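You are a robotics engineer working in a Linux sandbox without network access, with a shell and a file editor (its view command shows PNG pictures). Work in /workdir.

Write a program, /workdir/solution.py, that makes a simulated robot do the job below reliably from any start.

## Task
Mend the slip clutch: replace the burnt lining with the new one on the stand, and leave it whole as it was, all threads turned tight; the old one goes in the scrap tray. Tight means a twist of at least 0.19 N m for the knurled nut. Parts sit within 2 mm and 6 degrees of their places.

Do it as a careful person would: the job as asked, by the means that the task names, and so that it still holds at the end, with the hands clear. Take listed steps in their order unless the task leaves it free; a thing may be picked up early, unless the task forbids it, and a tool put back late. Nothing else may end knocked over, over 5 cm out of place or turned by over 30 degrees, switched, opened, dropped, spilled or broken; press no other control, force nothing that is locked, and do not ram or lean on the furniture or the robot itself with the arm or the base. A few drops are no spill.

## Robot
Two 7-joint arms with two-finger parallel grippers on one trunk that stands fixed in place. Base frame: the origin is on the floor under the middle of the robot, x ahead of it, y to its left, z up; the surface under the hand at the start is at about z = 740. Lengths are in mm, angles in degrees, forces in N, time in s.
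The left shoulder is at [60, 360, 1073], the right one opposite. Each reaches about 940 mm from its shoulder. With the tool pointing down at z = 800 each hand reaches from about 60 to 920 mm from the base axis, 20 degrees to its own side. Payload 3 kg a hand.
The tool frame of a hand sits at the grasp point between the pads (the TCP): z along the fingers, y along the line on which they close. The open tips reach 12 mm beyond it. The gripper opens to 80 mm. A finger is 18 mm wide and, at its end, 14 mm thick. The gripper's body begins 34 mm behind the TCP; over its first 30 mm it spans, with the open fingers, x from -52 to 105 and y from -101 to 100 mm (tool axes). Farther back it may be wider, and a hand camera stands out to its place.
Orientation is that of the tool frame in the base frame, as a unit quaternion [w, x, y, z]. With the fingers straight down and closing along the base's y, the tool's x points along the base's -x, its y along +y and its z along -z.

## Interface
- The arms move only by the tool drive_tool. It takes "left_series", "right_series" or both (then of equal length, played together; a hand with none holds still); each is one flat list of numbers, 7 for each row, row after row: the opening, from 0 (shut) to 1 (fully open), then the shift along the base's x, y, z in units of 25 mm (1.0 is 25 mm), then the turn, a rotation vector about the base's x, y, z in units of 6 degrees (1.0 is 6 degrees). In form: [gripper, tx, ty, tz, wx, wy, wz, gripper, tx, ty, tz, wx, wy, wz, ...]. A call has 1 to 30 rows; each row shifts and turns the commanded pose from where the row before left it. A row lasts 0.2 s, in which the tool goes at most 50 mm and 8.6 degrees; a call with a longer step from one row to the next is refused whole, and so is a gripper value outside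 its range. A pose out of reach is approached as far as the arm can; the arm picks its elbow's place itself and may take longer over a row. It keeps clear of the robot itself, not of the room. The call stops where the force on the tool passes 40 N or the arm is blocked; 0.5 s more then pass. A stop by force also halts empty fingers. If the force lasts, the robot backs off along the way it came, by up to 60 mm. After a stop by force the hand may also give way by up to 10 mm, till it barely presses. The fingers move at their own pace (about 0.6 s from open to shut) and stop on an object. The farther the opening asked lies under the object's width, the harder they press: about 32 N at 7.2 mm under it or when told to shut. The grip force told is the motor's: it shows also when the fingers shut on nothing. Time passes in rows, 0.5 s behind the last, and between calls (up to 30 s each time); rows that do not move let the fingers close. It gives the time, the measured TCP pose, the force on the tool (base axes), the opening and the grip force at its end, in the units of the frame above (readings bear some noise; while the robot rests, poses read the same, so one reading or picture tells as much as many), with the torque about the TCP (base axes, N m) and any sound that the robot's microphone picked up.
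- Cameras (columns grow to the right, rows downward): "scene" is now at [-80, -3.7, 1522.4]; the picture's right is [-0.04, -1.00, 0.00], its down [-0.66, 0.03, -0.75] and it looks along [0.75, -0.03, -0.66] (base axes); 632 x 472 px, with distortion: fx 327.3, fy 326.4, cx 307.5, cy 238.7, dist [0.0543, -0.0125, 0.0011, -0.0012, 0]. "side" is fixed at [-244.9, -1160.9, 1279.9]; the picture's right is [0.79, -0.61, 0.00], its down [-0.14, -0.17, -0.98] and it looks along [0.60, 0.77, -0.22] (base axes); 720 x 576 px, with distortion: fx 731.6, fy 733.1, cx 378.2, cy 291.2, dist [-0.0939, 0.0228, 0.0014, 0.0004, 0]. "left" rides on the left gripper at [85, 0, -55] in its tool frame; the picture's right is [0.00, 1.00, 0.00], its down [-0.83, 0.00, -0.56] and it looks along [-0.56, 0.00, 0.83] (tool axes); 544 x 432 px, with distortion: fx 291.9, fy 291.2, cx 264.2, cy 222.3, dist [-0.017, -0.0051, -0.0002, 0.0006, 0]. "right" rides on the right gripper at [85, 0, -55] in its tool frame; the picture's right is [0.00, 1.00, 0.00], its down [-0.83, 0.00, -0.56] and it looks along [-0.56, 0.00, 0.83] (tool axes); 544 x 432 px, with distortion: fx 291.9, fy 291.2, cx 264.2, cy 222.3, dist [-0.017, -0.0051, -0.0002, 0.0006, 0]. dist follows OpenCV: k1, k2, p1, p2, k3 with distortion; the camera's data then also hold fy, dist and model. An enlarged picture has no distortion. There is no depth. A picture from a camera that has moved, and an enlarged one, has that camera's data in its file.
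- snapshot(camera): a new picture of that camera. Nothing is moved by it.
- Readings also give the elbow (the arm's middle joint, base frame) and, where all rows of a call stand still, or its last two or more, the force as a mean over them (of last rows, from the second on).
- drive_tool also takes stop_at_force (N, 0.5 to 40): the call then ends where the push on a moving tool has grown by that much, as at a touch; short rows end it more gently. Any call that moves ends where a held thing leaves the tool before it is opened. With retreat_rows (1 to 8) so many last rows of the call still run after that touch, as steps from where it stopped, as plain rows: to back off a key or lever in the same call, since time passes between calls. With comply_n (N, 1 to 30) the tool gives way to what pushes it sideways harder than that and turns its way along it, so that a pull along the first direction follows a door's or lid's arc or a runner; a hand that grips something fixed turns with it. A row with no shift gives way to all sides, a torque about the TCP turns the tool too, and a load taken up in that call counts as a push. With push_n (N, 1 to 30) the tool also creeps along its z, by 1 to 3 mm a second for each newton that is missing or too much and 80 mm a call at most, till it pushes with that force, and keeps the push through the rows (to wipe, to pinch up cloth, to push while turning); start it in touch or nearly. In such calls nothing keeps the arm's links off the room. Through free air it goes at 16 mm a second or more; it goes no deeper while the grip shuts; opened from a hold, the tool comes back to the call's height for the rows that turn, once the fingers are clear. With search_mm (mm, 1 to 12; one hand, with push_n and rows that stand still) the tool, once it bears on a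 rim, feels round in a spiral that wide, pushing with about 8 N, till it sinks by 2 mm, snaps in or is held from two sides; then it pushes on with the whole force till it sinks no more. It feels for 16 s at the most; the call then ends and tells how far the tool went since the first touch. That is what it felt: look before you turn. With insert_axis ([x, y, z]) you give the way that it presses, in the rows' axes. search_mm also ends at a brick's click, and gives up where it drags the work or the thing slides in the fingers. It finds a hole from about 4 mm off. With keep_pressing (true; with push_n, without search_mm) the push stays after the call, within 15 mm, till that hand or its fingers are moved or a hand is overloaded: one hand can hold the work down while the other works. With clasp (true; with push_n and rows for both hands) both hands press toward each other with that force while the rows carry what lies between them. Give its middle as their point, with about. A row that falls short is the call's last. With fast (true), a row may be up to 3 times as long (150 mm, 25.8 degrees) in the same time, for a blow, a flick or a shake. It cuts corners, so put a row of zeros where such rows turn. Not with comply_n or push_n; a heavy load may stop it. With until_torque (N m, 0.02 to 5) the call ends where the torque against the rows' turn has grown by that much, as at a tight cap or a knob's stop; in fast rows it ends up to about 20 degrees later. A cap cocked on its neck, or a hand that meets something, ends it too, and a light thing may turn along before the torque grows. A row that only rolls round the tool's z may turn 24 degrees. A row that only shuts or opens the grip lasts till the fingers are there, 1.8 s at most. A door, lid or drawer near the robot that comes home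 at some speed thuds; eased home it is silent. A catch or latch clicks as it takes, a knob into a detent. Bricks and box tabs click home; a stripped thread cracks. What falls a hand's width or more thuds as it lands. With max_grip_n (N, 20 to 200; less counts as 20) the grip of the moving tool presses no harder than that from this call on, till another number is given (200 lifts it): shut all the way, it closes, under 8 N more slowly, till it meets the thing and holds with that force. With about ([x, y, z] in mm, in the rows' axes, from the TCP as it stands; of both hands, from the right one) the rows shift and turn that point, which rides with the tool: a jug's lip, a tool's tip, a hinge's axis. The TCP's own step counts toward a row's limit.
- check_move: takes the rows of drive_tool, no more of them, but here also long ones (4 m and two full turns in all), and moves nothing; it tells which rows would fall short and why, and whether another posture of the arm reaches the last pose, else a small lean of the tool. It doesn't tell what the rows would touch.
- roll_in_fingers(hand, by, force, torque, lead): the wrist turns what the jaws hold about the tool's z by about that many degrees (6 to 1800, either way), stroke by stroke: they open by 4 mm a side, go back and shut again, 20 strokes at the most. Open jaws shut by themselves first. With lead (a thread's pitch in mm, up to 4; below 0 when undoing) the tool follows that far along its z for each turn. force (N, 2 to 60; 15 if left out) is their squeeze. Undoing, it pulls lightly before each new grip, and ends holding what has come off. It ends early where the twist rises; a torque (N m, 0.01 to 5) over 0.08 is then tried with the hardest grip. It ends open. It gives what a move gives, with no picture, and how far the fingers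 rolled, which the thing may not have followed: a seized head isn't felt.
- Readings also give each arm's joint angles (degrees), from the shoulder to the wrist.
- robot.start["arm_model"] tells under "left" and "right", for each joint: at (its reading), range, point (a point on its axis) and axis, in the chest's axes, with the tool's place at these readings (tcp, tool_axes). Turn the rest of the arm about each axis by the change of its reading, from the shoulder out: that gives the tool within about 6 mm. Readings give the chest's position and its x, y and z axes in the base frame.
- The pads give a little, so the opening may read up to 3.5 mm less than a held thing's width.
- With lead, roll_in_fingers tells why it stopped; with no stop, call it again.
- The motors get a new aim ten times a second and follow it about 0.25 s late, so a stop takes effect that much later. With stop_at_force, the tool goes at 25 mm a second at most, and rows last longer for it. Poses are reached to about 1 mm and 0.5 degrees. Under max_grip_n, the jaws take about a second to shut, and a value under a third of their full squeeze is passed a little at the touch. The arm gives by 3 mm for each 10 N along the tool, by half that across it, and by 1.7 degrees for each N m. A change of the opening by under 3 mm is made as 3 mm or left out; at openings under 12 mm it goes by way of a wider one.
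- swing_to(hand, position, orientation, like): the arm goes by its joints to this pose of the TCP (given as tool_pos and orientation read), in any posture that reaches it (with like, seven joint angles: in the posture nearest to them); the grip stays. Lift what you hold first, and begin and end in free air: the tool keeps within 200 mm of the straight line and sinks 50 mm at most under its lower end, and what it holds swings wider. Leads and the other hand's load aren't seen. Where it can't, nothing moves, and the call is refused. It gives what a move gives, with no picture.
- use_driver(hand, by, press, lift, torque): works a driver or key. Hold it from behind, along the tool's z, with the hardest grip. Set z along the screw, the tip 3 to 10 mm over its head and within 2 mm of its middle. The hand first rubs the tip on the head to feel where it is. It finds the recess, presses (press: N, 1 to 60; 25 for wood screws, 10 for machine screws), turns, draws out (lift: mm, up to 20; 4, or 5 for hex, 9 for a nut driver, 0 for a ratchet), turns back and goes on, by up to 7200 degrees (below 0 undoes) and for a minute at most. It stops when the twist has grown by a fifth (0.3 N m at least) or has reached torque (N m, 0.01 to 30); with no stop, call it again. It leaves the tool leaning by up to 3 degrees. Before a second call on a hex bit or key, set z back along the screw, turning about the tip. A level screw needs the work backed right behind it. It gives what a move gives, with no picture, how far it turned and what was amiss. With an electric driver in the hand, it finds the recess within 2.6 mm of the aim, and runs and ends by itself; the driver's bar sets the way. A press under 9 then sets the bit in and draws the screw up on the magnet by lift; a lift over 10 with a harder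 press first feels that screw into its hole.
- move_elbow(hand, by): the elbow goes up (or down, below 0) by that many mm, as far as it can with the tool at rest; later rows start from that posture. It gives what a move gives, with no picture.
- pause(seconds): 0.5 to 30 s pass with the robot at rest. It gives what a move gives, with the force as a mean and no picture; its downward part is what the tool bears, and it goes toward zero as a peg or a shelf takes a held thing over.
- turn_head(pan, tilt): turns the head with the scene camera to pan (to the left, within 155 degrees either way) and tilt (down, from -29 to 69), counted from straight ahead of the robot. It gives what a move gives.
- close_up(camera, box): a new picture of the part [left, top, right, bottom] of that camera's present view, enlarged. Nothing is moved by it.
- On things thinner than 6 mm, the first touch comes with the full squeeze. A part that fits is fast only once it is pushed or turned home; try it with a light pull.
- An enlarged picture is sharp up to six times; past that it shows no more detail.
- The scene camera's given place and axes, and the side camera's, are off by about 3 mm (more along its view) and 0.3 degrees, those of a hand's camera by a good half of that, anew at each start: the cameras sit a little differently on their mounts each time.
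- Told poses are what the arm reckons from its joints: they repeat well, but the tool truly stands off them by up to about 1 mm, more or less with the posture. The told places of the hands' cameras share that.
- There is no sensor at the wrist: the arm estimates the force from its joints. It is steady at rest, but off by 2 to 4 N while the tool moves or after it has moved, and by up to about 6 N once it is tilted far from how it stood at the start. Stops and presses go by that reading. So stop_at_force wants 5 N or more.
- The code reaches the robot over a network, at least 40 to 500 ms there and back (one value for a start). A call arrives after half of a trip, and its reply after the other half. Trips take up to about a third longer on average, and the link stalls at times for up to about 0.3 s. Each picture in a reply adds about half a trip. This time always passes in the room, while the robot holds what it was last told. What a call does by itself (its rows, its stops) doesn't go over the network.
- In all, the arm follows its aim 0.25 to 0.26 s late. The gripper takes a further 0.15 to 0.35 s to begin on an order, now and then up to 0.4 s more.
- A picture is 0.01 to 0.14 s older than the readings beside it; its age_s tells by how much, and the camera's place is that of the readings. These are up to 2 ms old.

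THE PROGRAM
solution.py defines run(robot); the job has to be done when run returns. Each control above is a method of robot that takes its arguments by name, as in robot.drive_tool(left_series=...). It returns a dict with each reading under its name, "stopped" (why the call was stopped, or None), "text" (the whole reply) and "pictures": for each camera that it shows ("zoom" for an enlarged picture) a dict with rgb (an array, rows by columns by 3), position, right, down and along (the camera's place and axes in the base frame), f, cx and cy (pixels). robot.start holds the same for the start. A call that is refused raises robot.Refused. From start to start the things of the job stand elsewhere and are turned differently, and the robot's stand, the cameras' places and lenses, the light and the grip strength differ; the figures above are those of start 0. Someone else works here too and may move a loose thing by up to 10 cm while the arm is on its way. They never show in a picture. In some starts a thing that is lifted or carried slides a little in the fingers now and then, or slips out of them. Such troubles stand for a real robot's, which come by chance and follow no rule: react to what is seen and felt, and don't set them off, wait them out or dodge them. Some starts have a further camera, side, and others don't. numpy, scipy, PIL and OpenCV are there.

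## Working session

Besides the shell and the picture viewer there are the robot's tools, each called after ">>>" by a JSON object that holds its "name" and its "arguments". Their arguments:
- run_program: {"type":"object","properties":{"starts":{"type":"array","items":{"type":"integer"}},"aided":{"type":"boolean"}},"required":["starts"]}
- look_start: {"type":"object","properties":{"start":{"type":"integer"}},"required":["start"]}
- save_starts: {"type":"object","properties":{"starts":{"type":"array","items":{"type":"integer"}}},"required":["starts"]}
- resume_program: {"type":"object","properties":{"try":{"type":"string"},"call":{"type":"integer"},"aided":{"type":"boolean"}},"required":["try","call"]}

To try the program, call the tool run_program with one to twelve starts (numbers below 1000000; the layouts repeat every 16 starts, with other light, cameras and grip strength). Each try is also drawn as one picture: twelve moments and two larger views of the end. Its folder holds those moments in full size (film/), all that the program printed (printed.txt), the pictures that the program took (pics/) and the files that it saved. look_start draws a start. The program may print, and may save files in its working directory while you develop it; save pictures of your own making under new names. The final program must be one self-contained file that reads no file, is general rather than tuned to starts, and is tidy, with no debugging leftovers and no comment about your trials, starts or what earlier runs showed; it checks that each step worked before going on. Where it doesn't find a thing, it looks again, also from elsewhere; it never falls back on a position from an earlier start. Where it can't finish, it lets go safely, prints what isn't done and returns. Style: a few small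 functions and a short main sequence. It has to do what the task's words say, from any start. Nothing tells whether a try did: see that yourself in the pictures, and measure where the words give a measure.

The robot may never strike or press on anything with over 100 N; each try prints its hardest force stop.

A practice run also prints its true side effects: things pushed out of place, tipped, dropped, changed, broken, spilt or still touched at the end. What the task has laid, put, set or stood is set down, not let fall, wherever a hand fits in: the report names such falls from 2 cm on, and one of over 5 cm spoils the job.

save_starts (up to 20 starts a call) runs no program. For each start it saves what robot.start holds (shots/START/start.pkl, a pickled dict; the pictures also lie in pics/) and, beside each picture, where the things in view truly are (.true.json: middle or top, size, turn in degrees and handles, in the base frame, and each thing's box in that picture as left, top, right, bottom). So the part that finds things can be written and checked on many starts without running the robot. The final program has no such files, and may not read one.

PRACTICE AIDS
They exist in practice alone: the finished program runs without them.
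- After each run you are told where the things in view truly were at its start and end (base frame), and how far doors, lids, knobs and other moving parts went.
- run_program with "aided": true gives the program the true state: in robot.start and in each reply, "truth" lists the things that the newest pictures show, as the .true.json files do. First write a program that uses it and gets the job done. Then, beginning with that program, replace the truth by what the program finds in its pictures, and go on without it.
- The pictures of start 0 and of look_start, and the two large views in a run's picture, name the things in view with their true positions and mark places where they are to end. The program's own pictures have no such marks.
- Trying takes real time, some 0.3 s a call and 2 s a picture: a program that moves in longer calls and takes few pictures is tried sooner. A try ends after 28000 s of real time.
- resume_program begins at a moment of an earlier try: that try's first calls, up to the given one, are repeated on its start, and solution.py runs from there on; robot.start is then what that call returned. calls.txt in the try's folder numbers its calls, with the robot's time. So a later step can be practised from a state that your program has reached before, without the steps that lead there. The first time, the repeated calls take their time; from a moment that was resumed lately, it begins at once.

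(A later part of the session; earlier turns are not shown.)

```bash
cd /workdir; grep -v " T \| pic " runs/009_start5/log.txt | sed 's/  */ /g' | grep -v "^ *[0-9]* [0-9]* \. " | cut -c1-140 | head -50; grep -v " T \| pic " runs/009_start5/log.txt | sed 's/  */ /g' | grep -B8 '!!' | cut -c1-160;  grep -v " T \| pic " runs/009_start11/log.txt | sed 's/  */ /g' | grep -B8 '!!' | cut -c1-300; grep END runs/009*/log.txt
```

```text
 0 0 SURVEY 
 6 12 find_patch -> <[790.49 50.65 750. ] yaw 0.0 s 1.00 lean [0. 0.]> 
 8 15 find_patch -> <[761.09 280.44 755. ] yaw 0.0 s 1.00 lean [0. 0.]> 
 12 23 find_patch -> <[ 682.58 -209.33 780. ] yaw 0.0 s 1.00 lean [0. 0.]> 
 12 23 match 200 <[ 684.08 -207.83 780. ] yaw 0.0 s 0.79 lean [0. 0.]>
 12 23 SEARCH new lining [ 684.1 -207.8 780. ]
 14 25 match 47 <[ 916.98 -170.93 748. ] yaw 0.0 s 0.72 lean [0. 0.]>
 14 25 match 47 <[ 913.98 -168.93 760. ] yaw 0.0 s 0.82 lean [0. 0.]>
 14 25 match 47 <[ 907.98 -167.93 772. ] yaw 0.0 s 0.86 lean [0. 0.]>
 14 25 right_colour -> True
 17 30 refine 47 <[ 907.35 -168.48 772.42] yaw -0.0 s 0.94 lean [-0. -0.]> rough 0.89
 17 30 right_colour -> True
 17 30 inspect -> True
 17 30 GAUGE 
 21 39 refine 37 <[790.15 50.34 863.78] yaw -0.0 s 0.80 lean [-0. -0.]> rough 0.82
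 21 39 right_colour -> True
 21 39 inspect -> True
 25 46 UNSCREW 
 28 120 >> ['fingers rolled: -980.0', 'strokes: 6']
 31 195 >> ['fingers rolled: -980.0', 'strokes: 6']
 34 226 >> ['fingers rolled: -440.0', 'strokes: 3', 'stopped: it has come off its thread and is still held']
 36 228 PUT left knurled nut [815.1 356.4 755. ] (0,0)
 43 242 refine 37 <[815.75 355.74 770.65] yaw 0.0 s 0.84 lean [-0. -0.]> rough 0.81
 43 242 right_colour -> True
 43 242 inspect -> True
 43 242 PARK keyed washer
 43 242 PICK left keyed washer (-0,45)
 46 247 refine 39 <[790.29 50.61 847.34] yaw -0.0 s 0.97 lean [0. 0.]> rough 0.97
 46 247 right_colour -> True
 46 247 inspect -> True
 51 257 PUT left keyed washer [815.1 280.4 755. ] (-0,45)
 57 267 refine 39 <[815.18 279.24 761.01] yaw -0.0 s 0.99 lean [0. 0.]> rough 0.95
 57 267 right_colour -> True
 57 267 inspect -> True
 57 267 PARK spring
 57 267 PICK left spring (-0,45)
 60 272 refine 31.5 <[790.35 50.05 840.63] yaw 0.0 s 0.81 lean [-0. -0.]> rough 0.94
 60 272 right_colour -> True
 60 272 inspect -> True
 65 282 PUT left spring [815.1 204.4 755. ] (-0,45)
 71 292 refine 31.5 <[815.25 203.38 778.32] yaw -0.0 s 0.96 lean [-0. -0.]> rough 0.93
 71 292 right_colour -> True
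 71 292 inspect -> True
 71 292 PARK pressure plate
 71 292 PICK left pressure plate (-0,45)
 74 296 refine 50 <[789.98 50.13 817.45] yaw -80.2 s 0.65 lean [ 0. -0.]> rough 0.67
 74 296 right_colour -> True
 74 296 inspect -> True
 79 309 PUT left pressure plate [749.1 356.4 755. ] (-0,45)
 85 319 refine 50 <[750.36 355.58 762.33] yaw -0.3 s 0.98 lean [0. 0.]> rough 0.96
 87 324 . l [789.6 49.7 880.8] (0,45) gap 57.7 f [-1.9, -0.4, -1.2] [ 25 45 -6 88 -68 13 -94] 
 88 324 refine 47 <[790.45 49.95 809.81] yaw -0.0 s 0.73 lean [-0. 0.]> rough 0.71
 88 324 right_colour -> True
 88 324 inspect -> True
 89 326 . l [790.1 49.3 880.9] (0,45) gap 57.7 f [-0.4, 0.5, -0.5] [ 25 45 -6 88 -68 13 -94] 
 90 331 . l [790.5 48.7 802.5] (0,45) gap 57.8 f [-0.5, -1.4, 4.5] [ 29 55 -11 82 -75 9 -83] 
 91 332 . l [790.1 48.4 802.7] (0,45) gap 57.8 f [-1.0, -2.4, 1.5] [ 29 55 -11 82 -74 9 -83] 
 92 338 . l [789.3 47.2 802.8] (0,45) gap 51.4 f [-1.5, -4.1, 1.5] [ 29 55 -11 82 -75 9 -83] 
 92 338 !! Mishap('the upper lining is not in the fingers')
117 363 . l [789.1 200.7 882.7] (0,45) gap 58.5 f [0.1, 1.5, 0.8] [ 34 42 -28 107 -24 -10 -135] 
118 369 . l [789.2 200.5 788.4] (0,45) gap 58.5 f [-0.3, 2.1, 1.9] [ 36 56 -30 102 -20 -18 -131] 
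119 370 . l [789.2 201. 790.1] (0,45) gap 58.5 f [-0.8, 2.3, 1.0] [ 36 56 -30 102 -20 -17 -131] 
120 372 . l [789.2 200.5 790.2] (0,45) gap 46.0 f [-1.3, 1.7, 1.7] [ 36 56 -30 102 -20 -17 -131] 
121 376 . l [789.1 200.8 883.5] (0,45) gap 46.0 f [-0.2, 2.3, 0.9] [ 34 42 -28 107 -26 -10 -132] 
121 376 meeting_place -> [699. 140. 740.9]
121 376 PUT left burnt lining [699. 140. 740.9] (-0,45)
122 378 . l [700.1 143. 883. ] (0,45) gap 46.0 f [-0.4, 3.7, 0.8] [ 60 40 -46 123 -20 -15 -126] 
122 378 !! Mishap('the left hand did not get over [699. 140.]')
runs/009_start11/log.txt:126  381 END cpu 4.26686181
runs/009_start5/log.txt: 96  341 END cpu 2.94073502
```

```bash
cd /workdir && cat build.sh && cat src/a_shapes.py src/b_vision.py
```

```text
#!/bin/sh
cd /workdir; cat src/*.py > solution.py
[ "$1" = final ] || cat dev/debug.py $1 >> solution.py
python3 -c "import ast; ast.parse(open('solution.py').read())"; date
"""Mend the slip clutch: strip it down to the burnt lining, swap that, and build it up again.

The left hand works on the clutch. The shaft is longer than the fingers, so the hand leans by
45 degrees there, with its camera on top, and holds each ring by the corners of its pads.
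The right hand serves the stand and the scrap tray. Lengths are in mm, angles in degrees.
"""
from dataclasses import dataclass
from itertools import product

import cv2
import numpy as np
from scipy.spatial.transform import Rotation

UP = np.array([0.0, 0.0, 1.0])
BENCH = 740.0


# ---------------------------------------------------------------- shapes

def turn(axis, angle):
    return Rotation.from_euler(axis, angle, degrees=True)


def wrap(angle, period):
    return (angle + period / 2) % period - period / 2


def contour(radius, z=0.0, count=112):
    """Points and outward normals, side by side, of the level curve radius(angle)."""
    def points(a):
        return np.c_[radius(a) * np.cos(a), radius(a) * np.sin(a), np.full(count, z)]
    angles = (np.arange(count) + 0.5) * 2 * np.pi / count
    normals = np.cross(points(angles + 1e-3) - points(angles - 1e-3), UP)
    return np.c_[points(angles), normals / np.linalg.norm(normals, axis=1, keepdims=True)]


def circle(radius, z=0.0, flats=np.inf, count=56):
    return contour(lambda a: np.minimum(radius, flats / abs(np.cos(a))), z, count)


def oblong(depth, width):
    return contour(lambda a: np.minimum(depth / abs(np.cos(a)), width / abs(np.sin(a))) / 2)


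def teeth(a):
    off_tip = abs(wrap(np.degrees(a) - 90, 360 / 14))
    return np.interp(off_tip, [0, 1.7, 5, 7, 10, 13], [29.75, 29.75, 26.8, 25.7, 24.85, 24.65])


@dataclass(eq=False)
class Shape:
    """A thing's size and the edges that show from above, measured from the middle of its top."""
    width: float
    height: float
    edges: np.ndarray
    period: float = 0.0     # the turn after which it looks the same; 0 if it is round


BORE = np.r_[circle(11.95), circle(11.1, -0.85)]
KEYED_BORE = np.r_[circle(12.3, 0, 9.72), circle(11.3, -1, 8.7)]
NUT = Shape(37, 16, np.r_[circle(18.47, count=112), circle(7.1)])
WASHER = Shape(39, 6, np.r_[circle(19.6, count=112), KEYED_BORE], 180)
SPRING = Shape(31.5, 24, np.r_[circle(15.68, -1, count=112), circle(11.55, -1, count=112)])
PLATE = Shape(50, 8, np.r_[circle(25.15, count=112), KEYED_BORE], 180)
LINING = Shape(47, 6, np.r_[circle(23.72, count=112), BORE])
SPROCKET = Shape(60, 8, np.r_[contour(teeth, count=168), BORE], 360 / 14)
STUD = Shape(12, 14, np.r_[circle(4.95), circle(5.85, -1)])
TRAY = Shape(200, 40, oblong(120, 160), 180)


# ---------------------------------------------------------------- seeing

@dataclass
class Sighting:
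    """Where the middle of a thing's top is, how it is turned, and how well its edges matched."""
    top: np.ndarray
    yaw: float
    score: float
    lean: Rotation = Rotation.identity()


class View:
    """One picture and the camera that took it."""

    def __init__(self, picture, shift=0.0):
        self.picture = picture
        self.eye = picture["position"] + shift
        self.axes = np.c_[picture["right"], picture["down"], picture["along"]]
        self.rgb = cv2.GaussianBlur(picture["rgb"].astype(np.float32), (0, 0), 0.7)

    def pixels(self, points):
        camera = self.picture
        x, y, z = np.moveaxis((points - self.eye) @ self.axes, -1, 0)
        x, y = x / np.maximum(z, 1), y / np.maximum(z, 1)
        k1, k2, p1, p2, k3 = camera.get("dist", np.zeros(5))
        r2 = np.minimum(x * x + y * y, 3)
        gain = 1 + k1 * r2 + k2 * r2 ** 2 + k3 * r2 ** 3
        u = x * gain + 2 * p1 * x * y + p2 * (r2 + 2 * x * x)
        v = y * gain + 2 * p2 * x * y + p1 * (r2 + 2 * y * y)
        return np.stack([camera["f"] * u + camera["cx"],
                         camera.get("fy", camera["f"]) * v + camera["cy"]], -1)

    def colours(self, grid):
        return cv2.remap(self.rgb, self.pixels(grid).astype(np.float32), None, cv2.INTER_LINEAR)

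    def plan(self, middle, reach, cell):
        """A level grid of points around middle, and the colours seen there."""
        steps = np.arange(-round(reach / cell), round(reach / cell) + 1) * cell
        x, y = np.meshgrid(steps, steps, indexing="ij")
        grid = middle + np.stack([x, y, 0 * x], -1)
        return grid, self.colours(grid)

    def match(self, shape, near, reach, cell=0.4, allowed=None):
        """The best place for the shape's edges, level with near and within reach of it."""
        half = int(shape.width / 2 / cell) + 3
        grid, rgb = self.plan(near, reach + half * cell, cell)
        gx, gy = np.gradient(cv2.GaussianBlur(np.sqrt(rgb), (0, 0), 0.9), axis=(0, 1))
        field = np.dstack([(gx * gx - gy * gy).sum(2), (2 * gx * gy).sum(2)])
        field /= (gx * gx + gy * gy).sum(2, keepdims=True) + 0.02
        grid = grid[half:-half, half:-half]
        weight = 1.0 if allowed is None else allowed(grid)
        best = Sighting(near, 0.0, -1.0)
        for yaw in np.linspace(-0.5, 0.5, 36, endpoint=False) * shape.period if shape.period else [0]:
            points = turn("z", yaw).apply(shape.edges[:, :3])
            nx, ny, _ = turn("z", yaw).apply(shape.edges[:, 3:]).T
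            stencil = np.zeros((2 * half + 1, 2 * half + 1, 2), np.float32)
            cells = tuple(np.rint(points[:, :2].T / cell).astype(int) + half)
            np.add.at(stencil, cells, np.c_[nx * nx - ny * ny, 2 * nx * ny] / len(points))
            scores = cv2.matchTemplate(field, stencil, cv2.TM_CCORR) * weight
            if scores.max() > best.score:
                best = Sighting(grid.reshape(-1, 3)[scores.argmax()], yaw, scores.max())
        return best

    def patches(self, hue, level, size):
        """Sightings of the oblong areas of one hue that have about this size (depth, width)."""
        grid, rgb = self.plan(np.array([*self.eye[:2], level]), 400, 2.0)
        hsv = cv2.cvtColor(rgb / 255, cv2.COLOR_RGB2HSV)
        mask = (abs(wrap(hsv[..., 0] - hue, 360)) < 22) & (hsv[..., 1] > 0.25) & (hsv[..., 2] > 0.08)
        mask = cv2.morphologyEx(mask.astype(np.uint8), cv2.MORPH_CLOSE, np.ones((7, 7)))
        for outline in cv2.findContours(mask.T.copy(), cv2.RETR_EXTERNAL, cv2.CHAIN_APPROX_SIMPLE)[0]:
            middle, sides, angle = cv2.minAreaRect(outline)
            if np.all(abs(np.sort(sides) * 2.0 / size - 1) < 0.16):
                yield Sighting(grid[0, 0] + 2.0 * np.array([*middle, 0]),
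                               wrap(angle + 90 * (sides[0] > sides[1]), 180), 1.0)

    def edge_offsets(self, points, normals, window):
        """How far along each normal the nearest clear edge lies, and how clear it is (0 to 1)."""
        steps = np.linspace(-window, window, 41)
        strip = np.sqrt(self.colours(points[:, None] + steps[:, None] * normals[:, None]))
        slope = np.linalg.norm(np.gradient(strip, steps, axis=1), axis=2)
        slope = cv2.GaussianBlur(slope, (9, 1), 1.5) * np.exp(-(steps / window) ** 2)
        return steps[slope.argmax(1)], slope.max(1) / (slope.max(1) + 2.0)

    def refine(self, shape, seen, rise=0.5, lean=0.1):
        """Fit a sighting to the edges; rise and lean say how unsure its height and level are."""
        def place(q):
            rotation = Rotation.from_rotvec([q[4], q[5], 0], degrees=True) * turn("z", seen.yaw + q[3])
            return seen.top + q[:3] + rotation.apply(shape.edges[:, :3]), rotation.apply(shape.edges[:, 3:])

        prior = np.diag(0.4 / np.array([20, 20, rise, 20 if shape.period else 0.01, lean, lean]))
        q = np.zeros(6)
        for window in (1.5, 1.2, 0.9, 0.7, 0.5, 0.5, 0.5):
            points, normals = place(q)
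            offsets, clear = self.edge_offsets(points, normals, window)
            rays = points - self.eye
            across = normals - UP * ((normals * rays).sum(1) / rays[:, 2])[:, None]
            effect = np.stack([((place(q + 0.01 * step)[0] - points) * across).sum(1) * 100
                               for step in np.eye(6)], 1)
            change = np.zeros(6)
            for _ in range(4):
                misses = offsets - effect @ change
                weights = clear / np.sqrt(1 + (3 * misses / window) ** 2)
                change = np.linalg.lstsq(np.r_[effect * weights[:, None], prior],
                                         np.r_[offsets * weights, -prior @ q], rcond=None)[0]
            q += change
        score = np.mean((abs(misses) < 0.25) & (clear > 0.3))
        return Sighting(seen.top + q[:3], seen.yaw + q[3], score,
                        Rotation.from_rotvec([q[4], q[5], 0], degrees=True))


def camera_error(view, position, rotation, gap):
    """How far a hand camera is from its told place (tool axes), by the seams around the pads."""
    run = np.linspace(0, 1, 20)[:, None]
    seam = np.r_[[8.7, gap / 2 + 9.3, 7] + run * [0, 0, -10], [7, gap / 2 + 8.5, -4.9] + run * [-13, 0, 0]]
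    metal = np.r_[seam + [0, 0.35, 0], (seam + [0, 0.35, 0]) * [1, -1, 1]]
    pad = np.r_[seam - [0, 0.35, 0], (seam - [0, 0.35, 0]) * [1, -1, 1]]
    error = np.zeros(3)
    for cell in (0.6, 0.08):
        trials = error + cell * np.array(list(product(range(-12, 13), repeat=3)))
        light, dark = (view.colours(position + (side - trials[:, None]) @ rotation.as_matrix().T).sum(2)
                       for side in (metal, pad))
        error = trials[((light - dark) / (light + dark + 30)).sum(1).argmax()]
    return error
```

```bash
cd /workdir && cat src/c_arm.py src/d_bench.py
```

```text
# ---------------------------------------------------------------- arms

CAMERA_MOUNT = np.array([85.0, 0.0, -55.0])


class Mishap(Exception):
    """A step went wrong."""


def hand_pose(yaw=0.0, lean=0.0):
    """Fingers down and camera on the far side, then leant so that they point towards yaw."""
    return turn("z", yaw) * turn("y", -lean) * turn("x", 180)


def lean_of(rotation):
    return np.degrees(np.arccos(min(1.0, abs(rotation.apply(UP)[2]))))


def tip_offset(rotation):
    """From the TCP to the lowest spot of the pads: their end's middle, or a corner when leant."""
    return rotation.apply([9 * (1 - min(lean_of(rotation), 45) / 45) ** 2 - 9, 0, 12])


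class Arm:
    """One arm with its hand and camera. Places are those of the fingertips."""

    def __init__(self, robot, side):
        self.robot, self.side = robot, side
        self.outward = 1 if side == "left" else -1
        self.shoulder = np.array([60, 360 * self.outward, 1073])
        self.read(robot.start)
        self.aim, self.pose, self.opening = self.tcp, self.rotation, self.gap
        self.lens = robot.start["pictures"][side]
        self.lens_axes = self.rotation.inv().as_matrix() @ View(self.lens).axes
        self.bias = self.tcp + self.rotation.apply(CAMERA_MOUNT) - self.lens["position"]
        self.error = camera_error(View(self.lens, self.bias), self.tcp, self.rotation, self.gap)

    def read(self, reply):
        self.reply = reply
        self.tcp = np.array(reply[self.side + "_tool_pos"])
        self.rotation = Rotation.from_quat(np.roll(reply[self.side + "_orientation"], -1))
        self.gap = reply[self.side + "_finger_gap"]
        return reply["stopped"]

    @property
    def tip(self):
        return self.aim + tip_offset(self.pose)

    def drive(self, shift, spin=(0, 0, 0), rows=1, **options):
        """Shift and turn the tool in even rows. True if it got all the way."""
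        row = [self.opening / 80, *np.divide(shift, 25 * rows), *np.divide(spin, 6 * rows)]
        for done in range(0, rows, 30):
            series = {self.side + "_series": [float(v) for v in row] * min(30, rows - done)}
            stopped = self.read(self.robot.drive_tool(**series, **options))
            if stopped:
                shift = shift * np.dot(self.tcp - self.aim, shift) / max(np.dot(shift, shift), 1e-6)
                break
        self.aim = self.aim + shift
        self.pose = Rotation.from_rotvec(spin, degrees=True) * self.pose
        astray = np.linalg.norm(self.tcp - self.aim) > 3 or (self.rotation * self.pose.inv()).magnitude() > 0.035
        if astray or "out of reach" in self.reply["text"]:
            self.aim, self.pose = self.tcp, self.rotation
        return not (stopped or astray)

    def move(self, tip, pose=None, step=35.0, **options):
        pose = self.pose if pose is None else pose
        shift = tip - tip_offset(pose) - self.aim
        spin = (pose * self.pose.inv()).as_rotvec(degrees=True)
        rows = int(max(np.linalg.norm(shift) / step, np.linalg.norm(spin) / 8)) + 1
        return self.drive(shift, spin, rows, **options)

    def level(self, z, step=25.0, **options):
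        return self.move(np.array([*self.tip[:2], z]), step=step, **options)

    def feel(self, z, force=5, step=2.5):
        """Go to height z unless something is met on the way. True if something was."""
        return not self.level(z, step, stop_at_force=force)

    def grip(self, opening):
        self.opening = opening
        self.drive(np.zeros(3))

    def spin(self, pose):
        """Roll about the fingers towards pose, the way round that the wrist allows."""
        x, y, _ = (self.pose.inv() * pose).apply([0, 1, 0])
        angle = np.degrees(np.arctan2(-x, y))
        middle = self.outward * (self.reply[self.side + "_joint angles"][6] + 45)
        angle = wrap(angle - middle, 360) + middle
        if abs(angle) > 50:
            self.drive(np.zeros(3), self.pose.apply(UP) * angle, int(abs(angle) / 20) + 1)

    def roll(self, **options):
        why = self.read(self.robot.roll_in_fingers(hand=self.side, **options))
        self.aim, self.pose, self.opening = self.tcp, self.rotation, self.gap
        return why

    def reaches(self, tip, pose):
        """Whether the wrist stays within the length of upper arm and forearm."""
        along = pose.apply(UP)
        flange = tip - tip_offset(pose) - 207 * along - self.shoulder
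        return np.hypot(np.linalg.norm(np.cross(flange, along)) - 88, flange @ along) < 712

    def look(self, point=None, reach=0.0):
        """A picture from the hand: the whole view, or enlarged to what is within reach of point."""
        if point is None:
            picture = self.robot.snapshot(camera=self.side)["pictures"][self.side]
        else:
            whole = View(self.lens)
            whole.eye = self.tcp + self.rotation.apply(CAMERA_MOUNT + self.error)
            whole.axes = self.rotation.as_matrix() @ self.lens_axes
            corners = whole.pixels(point + circle(reach)[:, :3])
            size = np.array(whole.rgb.shape[1::-1])
            low = np.clip(corners.min(0), 0, size - 60)
            box = np.r_[low, np.clip(corners.max(0), low + 60, size)].astype(int)
            picture = self.robot.close_up(camera=self.side, box=box.tolist())["pictures"]["zoom"]
        view = View(picture, self.bias + self.rotation.apply(self.error))
        self.rotation = Rotation.from_matrix(view.axes @ self.lens_axes.T)
        self.tcp = view.eye - self.rotation.apply(CAMERA_MOUNT + self.error)
        return view


# ---------------------------------------------------------------- the bench

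SHOULDER, STUD_TOP, NUT_TOP, TRAVEL = 109, 123, 125, 142    # heights over the bench
LEAN = 45
PITCH = 1.5


@dataclass(eq=False)
class Part:
    name: str
    shape: Shape
    seat: float                 # height of its underside over the bench, in the whole clutch
    bite: float = 0.0           # how far over its underside the fingertips take it
    foot: np.ndarray = None     # where the middle of its underside was last known to be
    yaw: float = 0.0
    slot: np.ndarray = None     # where it waits on the ribbed board


class Bench:
    """The two arms and what has been found out about the things in front of them."""

    def __init__(self, robot):
        self.left, self.right = self.arms = Arm(robot, "left"), Arm(robot, "right")
        self.z = BENCH
        self.clutch = self.board = self.tray = self.stand = None
        self.nut = Part("knurled nut", NUT, 109, bite=7)
        self.stack = [Part("keyed washer", WASHER, 102), Part("spring", SPRING, 78, bite=9),
                      Part("pressure plate", PLATE, 70), Part("upper lining", LINING, 64),
                      Part("sprocket", SPROCKET, 56)]
        self.burnt, self.new = Part("burnt lining", LINING, 50), Part("new lining", LINING, 50)
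        self.parts = [self.nut, *self.stack, self.burnt, self.new]

    def shaft(self, height):
        return np.array([*self.clutch.top[:2], self.z + height])

    def on_shaft(self, part):
        return apart(part.foot, self.clutch.top) < 9

    def others(self, part):
        return [other for other in self.parts if other is not part and other.foot is not None]

    def obstacles(self, part):
        """Boxes standing on the bench, as (middle of the top, yaw, depth, width)."""
        boxes = [(self.shaft(NUT_TOP), 0, 56, 56), (self.shaft(14), self.clutch.yaw, 80, 110),
                 (self.board.top, self.board.yaw, 160, 230), (self.tray.top, self.tray.yaw, 120, 160)]
        if self.stand is not None:
            boxes += [(self.stand - 16 * UP, 0, 100, 100)]
            boxes += [(self.stand + 8 * UP, 0, 30, 30)] * (apart(self.stand, part.foot) > 9)
        return boxes + [(other.foot + UP * other.shape.height, 0, *[0.9 * other.shape.width] * 2)
                        for other in self.others(part)]


def apart(a, b):
    return np.linalg.norm((a - b)[..., :2], axis=-1).tolist() if np.ndim(a) == 1 else np.linalg.norm((a - b)[..., :2], axis=-1)


def hand_points(opening):
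    """Points that fill the open hand: pads, fingers, body, plug, camera and wrist (tool axes)."""
    blocks = [(-9, 9, opening / 2 + 14, -5, 12), (-11, 11, opening / 2 + 26, -34, -14),
              (-22, 22, 103, -100, -34), (-52, -30, 20, -81, -42), (70, 105, 20, -85, -45),
              (-50, 50, 50, -200, -105)]
    return np.array([point for x0, x1, y, z0, z1 in blocks for point in product(
        *(np.linspace(a, b, int((b - a) / 14) + 2) for a, b in ((x0, x1), (-y, y), (z0, z1))))])


def clearance(bench, part, tip, pose):
    """How far the hand, open around the part at tip, stays from whatever rises above that level."""
    points = tip - tip_offset(pose) + pose.apply(hand_points(part.shape.width + 11))
    nearest = 12.0
    for top, yaw, depth, width in bench.obstacles(part):
        if top[2] > tip[2] + 2:
            x, y, z = turn("z", -yaw).apply(points - top).T
            outside = np.maximum([abs(x) - depth / 2, abs(y) - width / 2, z], 0)
            nearest = min(nearest, np.linalg.norm(outside, axis=0).min())
    return nearest


def best_grip(bench, part, foot, arms, leans=range(0, 46, 5)):
    """The merit, arm and hand pose with the most room and the least lean for the part at foot."""
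    options = []
    for arm in arms:
        x, y, _ = foot - arm.shoulder
        for swing, lean in product(range(-15, 165, 15), leans):
            yaw = np.degrees(np.arctan2(y, x)) + arm.outward * swing
            if part.shape is SPROCKET:
                yaw += wrap(part.yaw - yaw, SPROCKET.period)
            pose = hand_pose(yaw, lean)
            if (lean == 0 or swing <= 45) and all(arm.reaches(np.array([*foot[:2], z]), pose) for z in (foot[2] - 4, bench.z + TRAVEL)):
                options.append((clearance(bench, part, foot, pose) - lean / 8 - abs(yaw) / 100, arm, pose))
    return max(options, key=lambda option: option[0], default=(-np.inf, None, None))


def meeting_place(bench, part, lean):
    """A free spot on the bench where one hand can leave a lining for the other."""
    pose = hand_pose(bench.clutch.yaw, LEAN)

    def merit(spot):
        cramped = max(0, 690 - apart(spot, bench.left.shoulder)) / 5
        return min(clearance(bench, part, spot, pose) - cramped, best_grip(bench, part, spot, [bench.right], lean)[0] + min(lean) / 8)

    spots = [bench.shaft(0) + [x, y, 0] for x in range(-90, -190, -20) for y in range(-160, 60, 20)]
    return max((spot for spot in spots if bench.left.reaches(spot, pose)), key=merit)


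def rest(bench, arm):
    home = np.array([600, 430 * arm.outward, bench.z + 220])
    if apart(arm.tip, home) > 30:
        arm.level(max(arm.tip[2], bench.z + TRAVEL))
        arm.spin(hand_pose(10 * arm.outward))
        arm.move(home, hand_pose(10 * arm.outward))


def travel(bench, arm, place, pose, height=TRAVEL):
    """Bring the hand over a place, high enough to pass everything, with the other arm away."""
    rest(bench, bench.right if arm is bench.left else bench.left)
    if arm.tip[2] < bench.z + TRAVEL - 3 and not arm.level(bench.z + TRAVEL):
        raise Mishap(f"the {arm.side} hand could not rise")
    arm.spin(pose)
    if not arm.move(np.array([*place[:2], bench.z + height]), pose):
        raise Mishap(f"the {arm.side} hand did not get over {np.round(place[:2])}")


# ---------------------------------------------------------------- finding things

def overviews(bench, near):
    """Pictures of the bench from above, from one place after another, the nearest first."""
    places = [np.array([x, y, 0.0]) for x, ys in ((720, (330, 110, -130)), (620, (450, 200, -20, -300)),
                                                  (830, (480, 230, -100, -330))) for y in ys]
    for place in sorted(places, key=lambda place: apart(place, near) + 3 * abs(place[0] - 720)):
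        arm = bench.left if place[1] > 0 else bench.right
        arm.opening = 80
        travel(bench, arm, place, hand_pose(0, 34), 230)
        yield arm.look()


def find_patch(bench, name, near, hue, height, size, views=()):
    for source in (views, overviews(bench, near)):
        for view in source:
            for seen in view.patches(hue, bench.z + height, size):
                if apart(seen.top, view.eye) < 170:
                    return seen, view
    raise Mishap(f"the {name} is nowhere to be seen")


def find_tray(bench, near):
    seen, view = find_patch(bench, "scrap tray", near, 357, TRAY.height, (120, 160))
    bench.tray = view.match(TRAY, seen.top, 15, 1.5)


def survey(bench):
    """Find the clutch, the board and the tray, and give each part its place on the board."""
    bench.clutch, view = find_patch(bench, "clutch", np.array([720, 100, 0]), 222, 10, (80, 110))
    bench.board, view = find_patch(bench, "ribbed board", bench.shaft(0) + [0, 250, 0], 38, 15, (160, 230))
    find_tray(bench, bench.shaft(0) - [0, 250, 0])
    for part in [bench.nut, *bench.stack, bench.burnt]:
        part.foot, part.yaw = bench.shaft(part.seat), bench.clutch.yaw
    for part, (x, y) in zip([bench.nut, *bench.stack], product((54, -12), (76, 0, -76))):
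        part.slot = bench.board.top + turn("z", bench.board.yaw).apply([x, y, 0])
    search(bench, bench.new, bench.tray.top)


def right_colour(bench, view, part, seen):
    """Sound linings are orange and the burnt one is not; other parts go by their shape alone."""
    if part.shape is not LINING:
        return True
    red, _, blue = np.median(view.colours(seen.top + circle(18)[None, :, :3])[0], axis=0)
    return (red > 1.6 * blue + 5) != (part is bench.burnt)


def sight(view, shape, near, reach, rises=(0,), lean=0.1):
    """The best fit of a shape around near, tried at several heights."""
    rough = max((view.match(shape, near + UP * rise, reach) for rise in rises), key=lambda s: s.score)
    return view.refine(shape, rough, 3.0, lean)


def inspect(bench, arm, part):
    """Look closely at where the part should be, from over it. True if it is there."""
    shape = part.shape
    top = part.foot + UP * shape.height
    if bench.on_shaft(part):
        top = bench.shaft(part.seat + shape.height)
        view = arm.look(top + 10 * UP, shape.width / 2 + 14)
        seen = sight(view, shape, top, 10)
        if seen.score < 0.55:
            seen = sight(view, shape, top, 7, np.arange(0, STUD_TOP + 3 - part.seat, 3), 10)
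        found = seen.score > 0.55
    else:
        arm.level(max(top[2] + 25, bench.z + 48))
        view = arm.look(top, shape.width / 2 + 16)
        seen = sight(view, shape, top, 15, (-6, -3, 0, 3, 6))
        found = seen.score > 0.7
    if found and right_colour(bench, view, part, seen):
        part.foot, part.yaw = seen.top - UP * shape.height, seen.yaw
        if part is bench.new and abs(part.foot[2] - bench.z - 26) < 5:
            bench.stand = part.foot
        return True
    return False


def search(bench, part, near):
    """Look over the bench for a loose part, and make sure of it from close by."""
    taken = [other.foot for other in bench.others(part)]

    def free(grid):
        return np.all([apart(grid, foot) > 15 for foot in taken], axis=0)

    for view in overviews(bench, near):
        seen = max((view.match(part.shape, np.array([view.eye[0] + 40, view.eye[1], bench.z + z + part.shape.height]), 220, 1.0, free)
                    for z in (2, 14, 26)), key=lambda s: s.score)
        if seen.score > 0.4 and right_colour(bench, view, part, seen):
            part.foot, part.yaw = seen.top - UP * part.shape.height, seen.yaw
            _, arm, pose = best_grip(bench, part, part.foot, bench.arms)
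            if arm:
                travel(bench, arm, part.foot, pose)
                if inspect(bench, arm, part):
                    return
            taken.append(seen.top)
    raise Mishap(f"the {part.name} is nowhere to be seen within reach")
```

```bash
cd /workdir && cat src/e_job.py dev/debug.py
```

```text
# ---------------------------------------------------------------- handling parts

def check_hold(arm, part):
    if abs(arm.gap - part.shape.width) > 4:
        raise Mishap(f"the {part.name} is not in the fingers")


def approach(bench, arm, part, pose):
    """Bring the open hand over a part; if it is not there, find it and give this go up."""
    arm.opening = part.shape.width + 11
    travel(bench, arm, part.foot, pose)
    if not inspect(bench, arm, part):
        search(bench, part, part.foot)
        raise Mishap(f"the {part.name} was not where it had been")


def pick(bench, arm, part, pose):
    approach(bench, arm, part, pose)
    level = part.foot[2] + part.bite
    arm.move(np.array([*part.foot[:2], arm.tip[2]]))
    if arm.feel(level - 4, step=4):
        if arm.tip[2] > level + 2.5:
            raise Mishap(f"the fingers do not get down beside the {part.name}")
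        arm.level(arm.tip[2] + 0.7)
    else:
        arm.level(level - 1.5)
    arm.grip(0)
    check_hold(arm, part)
    if arm.feel(bench.z + TRAVEL if bench.on_shaft(part) else level + 15, 15, 5):
        raise Mishap(f"the {part.name} did not come away")
    check_hold(arm, part)


def put(bench, arm, part, place, pose):
    travel(bench, arm, place, pose)
    arm.level(place[2] + part.bite + 18)
    check_hold(arm, part)
    part.foot = place
    if not arm.feel(place[2] + part.bite - 8):
        raise Mishap(f"there is nothing under the {part.name}")
    arm.grip(part.shape.width + 11)
    if not inspect(bench, arm, part):
        raise Mishap(f"the {part.name} does not lie where it was put")


def park(bench, part, place=None):
    """Lay a part on its slot, or on a meeting place, ready for the leaning left hand."""
    arm, pose = bench.left, hand_pose(bench.clutch.yaw, 0 if part is bench.nut else LEAN)
    if not bench.on_shaft(part):
        _, arm, pose = best_grip(bench, part, part.foot, bench.arms)
    pick(bench, arm, part, pose)
    lean = lean_of(pose)
    if arm is bench.left:
        place = part.slot if part.slot is not None else meeting_place(bench, part, (0, 10))
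    else:
        place = meeting_place(bench, part, [lean])
        pose = best_grip(bench, part, place, [arm], [lean])[2]
    put(bench, arm, part, place, pose)


def scrap(bench, part):
    _, arm, pose = best_grip(bench, part, part.foot, [bench.right])
    pick(bench, arm, part, pose)
    pose = hand_pose(bench.tray.yaw, lean_of(pose))
    put(bench, arm, part, bench.tray.top - 36 * UP, pose)


def line_up(bench, arm, part, height, lag):
    """See the held part and the stud in one picture, and bring the part over the stud."""
    shape = part.shape
    check_hold(arm, part)
    top = arm.tip + UP * (shape.height - part.bite)
    stud = bench.shaft(STUD_TOP)
    view = arm.look((top + stud) / 2, shape.width / 2 + 14)
    held = sight(view, shape, top, 7, (-3, 0), 10)
    stud = view.refine(STUD, view.match(STUD, stud, 3, 0.25), 0.1)
    if held.score < 0.6 or stud.score < 0.4:
        raise Mishap(f"the {part.name} is not seen over the shaft")
    fix = turn("z", wrap(bench.clutch.yaw - held.yaw, shape.period) if shape.period else 0)
    if held.lean.magnitude() > 0.03:
        fix = fix * held.lean.inv()
    foot = held.top - held.lean.apply(UP) * shape.height
    tcp = np.array([*stud.top[:2], bench.z + height]) - fix.apply(foot - arm.tcp) - lag
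    pose = fix * arm.pose
    tip = tcp + tip_offset(pose)
    if arm.tip[2] > tip[2] + 8:
        arm.move(np.array([*tip[:2], arm.tip[2] - 3]), pose)
    arm.move(tip, pose, 2.5, stop_at_force=5)
    return tip[2] - height


def slide_on(bench, arm, part):
    lag = np.zeros(3)
    line_up(bench, arm, part, SHOULDER + 6, lag)
    for _ in range(8):
        lag += 0.6 * ((arm.tcp - arm.aim) * [1, 1, 0] - lag)
        zero = line_up(bench, arm, part, SHOULDER + 2, lag)
        if not arm.feel(zero + max(SHOULDER - 8, part.seat + 2), 5, 1.2):
            arm.feel(zero + part.seat - 5, 7)
            if arm.tip[2] < zero + part.seat + 1.8:
                return
        stuck = arm.tcp - arm.aim
        arm.level(zero + SHOULDER + 6, 4)
    raise Mishap(f"the {part.name} does not go down the shaft")


def mount(bench, part):
    arm, pose = bench.left, hand_pose(bench.clutch.yaw, LEAN)
    pick(bench, arm, part, pose)
    travel(bench, arm, bench.shaft(0), pose)
    part.foot = bench.shaft(part.seat)
    slide_on(bench, arm, part)
    arm.grip(part.shape.width + 11)
    arm.level(bench.z + TRAVEL)
    if not inspect(bench, arm, part) or part.foot[2] > bench.z + part.seat + 4:
        raise Mishap(f"the {part.name} is not on its seat")


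def gauge(bench):
    """Take the shaft's place from the nut, and the bench's height from a touch on the nut."""
    arm, nut = bench.left, bench.nut
    approach(bench, arm, nut, hand_pose())
    bench.clutch.top = nut.foot
    arm.opening = 0
    arm.move(nut.foot + UP * (NUT.height + 10))
    arm.grip(0)
    if not arm.feel(nut.foot[2] + NUT.height - 8):
        raise Mishap("the nut was not felt where it was seen")
    bench.z = arm.tip[2] - NUT_TOP
    arm.level(bench.z + TRAVEL)


def unscrew(bench):
    arm, nut = bench.left, bench.nut
    arm.grip(NUT.width + 15)
    level = bench.z + nut.seat + nut.bite - 1
    for _ in range(6):
        arm.spin(hand_pose())
        arm.move(np.array([*nut.foot[:2], level]), hand_pose(), 10)
        if "come off" in str(arm.roll(by=-1800, force=25, torque=0.6, lead=-PITCH)):
            arm.grip(0)
            arm.feel(bench.z + TRAVEL, 15, 5)
            return put(bench, arm, nut, nut.slot, hand_pose())
        level = arm.tip[2]
    raise Mishap("the nut does not come off")


def screw_on(bench):
    arm, nut = bench.left, bench.nut
    pick(bench, arm, nut, hand_pose())
    travel(bench, arm, bench.shaft(0), hand_pose(), TRAVEL + 10)
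    nut.foot = bench.shaft(nut.seat)
    zero = line_up(bench, arm, nut, STUD_TOP + 3, np.zeros(3))
    arm.feel(zero + SHOULDER, 6, 2)
    for _ in range(6):
        if arm.roll(by=1800, force=20, torque=0.3, lead=PITCH):
            break
        arm.move(np.array([*nut.foot[:2], arm.tip[2]]), hand_pose(np.degrees(np.arctan2(*arm.pose.apply([1, 0, 0])[1::-1]))))
    arm.grip(NUT.width + 15)
    arm.level(bench.z + TRAVEL)
    inspect(bench, arm, nut)


def run(robot):
    bench = Bench(robot)
    survey(bench)
    gauge(bench)
    unscrew(bench)
    for part in [*bench.stack, bench.burnt]:
        park(bench, part)
    scrap(bench, bench.burnt)
    try:
        park(bench, bench.new)
    except Mishap:
        park(bench, bench.new)
    for part in [bench.new, *bench.stack[::-1]]:
        mount(bench, part)
    screw_on(bench)
    rest(bench, bench.left)


# ======== debug wrapper
import traceback as _tb, time as _time
np.set_printoptions(precision=1, suppress=True, linewidth=250)
_LOG = open('log.txt', 'w'); _S = dict(n=0, clock=0, depth=0, pic=0, truth={})
def _log(*a): print(f"{_S['n']:3d} {_S['clock']:4.0f}" + ' ' * _S['depth'], *a, file=_LOG, flush=True)
def _fmt(v):
    if isinstance(v, Part): return v.name
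    if isinstance(v, Arm): return v.side
    if isinstance(v, Sighting): return f'<{np.array2string(v.top, precision=2)} yaw {v.yaw:.1f} s {v.score:.2f} lean {v.lean.as_rotvec(degrees=True)[:2]}>'
    if isinstance(v, Rotation): return f'({np.degrees(np.arctan2(*(v.apply([0,1,0])[:2]*[1,-1]))):.0f},{lean_of(v):.0f})'
    if isinstance(v, tuple): return ' '.join(map(_fmt, v))
    if isinstance(v, float): return f'{v:.1f}'
    if isinstance(v, (np.ndarray, bool, np.bool_, int, str)): return str(v) if np.size(v) < 5 else ''
    return ''
def _trace(name, before=True):
    f = globals().get(name)
    if f is None: return
    def g(*a, **k):
        if before: _log(name.upper(), _fmt(a))
        _S['depth'] += 1
        try: r = f(*a, **k)
        except Exception as e:
            if not getattr(e, 'told', 0): _log('!!', repr(e)); e.told = 1
            raise
        finally: _S['depth'] -= 1
        if r is not None: _log(name, '->', _fmt(r))
        return r
    globals()[name] = g
for _n in 'survey gauge unscrew park scrap mount screw_on search pick put tighten let_go fetch set_nut stand_up flip strip recover'.split(): _trace(_n)
for _n in 'find_patch inspect meeting_place line_up right_colour see_tray'.split(): _trace(_n, False)
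_refine, _match = View.refine, View.match
def _r(self, shape, *a, **k):
    r = _refine(self, shape, *a, **k); _log('refine', shape.width, _fmt(r), 'rough %.2f' % a[0].score); return r
def _m(self, shape, near, reach, cell=0.4, *a, **k):
    r = _match(self, shape, near, reach, cell, *a, **k)
    if cell > .6: _log('match', shape.width, _fmt(r))
    return r
View.refine, View.match = _r, _m
class _Robot:
    def __init__(s, r): s.r = r; s.start = r.start; s.Refused = r.Refused
    def __getattr__(s, name):
        def f(**k):
            _S['n'] += 1
            r = getattr(s.r, name)(**k); _S['clock'] = r.get('clock', _S['clock'])
            if 'clock' in r:
                h = k.get('hand') or ('left' if 'left_series' in k else 'right')
                R = Rotation.from_quat(np.roll(r[h + '_orientation'], -1))
                ex = [l[:150] for l in r['text'].split('\n') if not l.startswith(('left_', 'right_', 'chest', 'head pan', 'clock', 'left joints', 'right joints')) and 'as much as was asked' not in l]
                _log('.', h[0], r[h + '_tool_pos'] + tip_offset(R), _fmt(R), 'gap', r[h + '_finger_gap'], 'f', r[h + '_ft_force'], np.round(r[h + '_joint angles']).astype(int), 'STOP' * bool(r['stopped']))
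                if ex: _log('>>', ex)
            else: _log('pic', name, k.get('camera'))
            for t in r.get('truth', []):
                if 'centre' in t:
                    key = (t['name'], tuple(t['centre']), t['yaw'], t['tilt'])
                    if key not in _S['truth']: _S['truth'][key] = 1; _log('T', *key)
            return r
        return f
_run = run
def run(robot):
    t = _time.process_time(); w = _Robot(robot)
    try: _run(w)
    except Exception as e:
        _log('CRASH', _tb.format_exc()); print('crash', repr(e))
        w.pause(seconds=2)
        for c in ('left', 'right', 'scene'): w.snapshot(camera=c)
    _log('END cpu', _time.process_time() - t)
```

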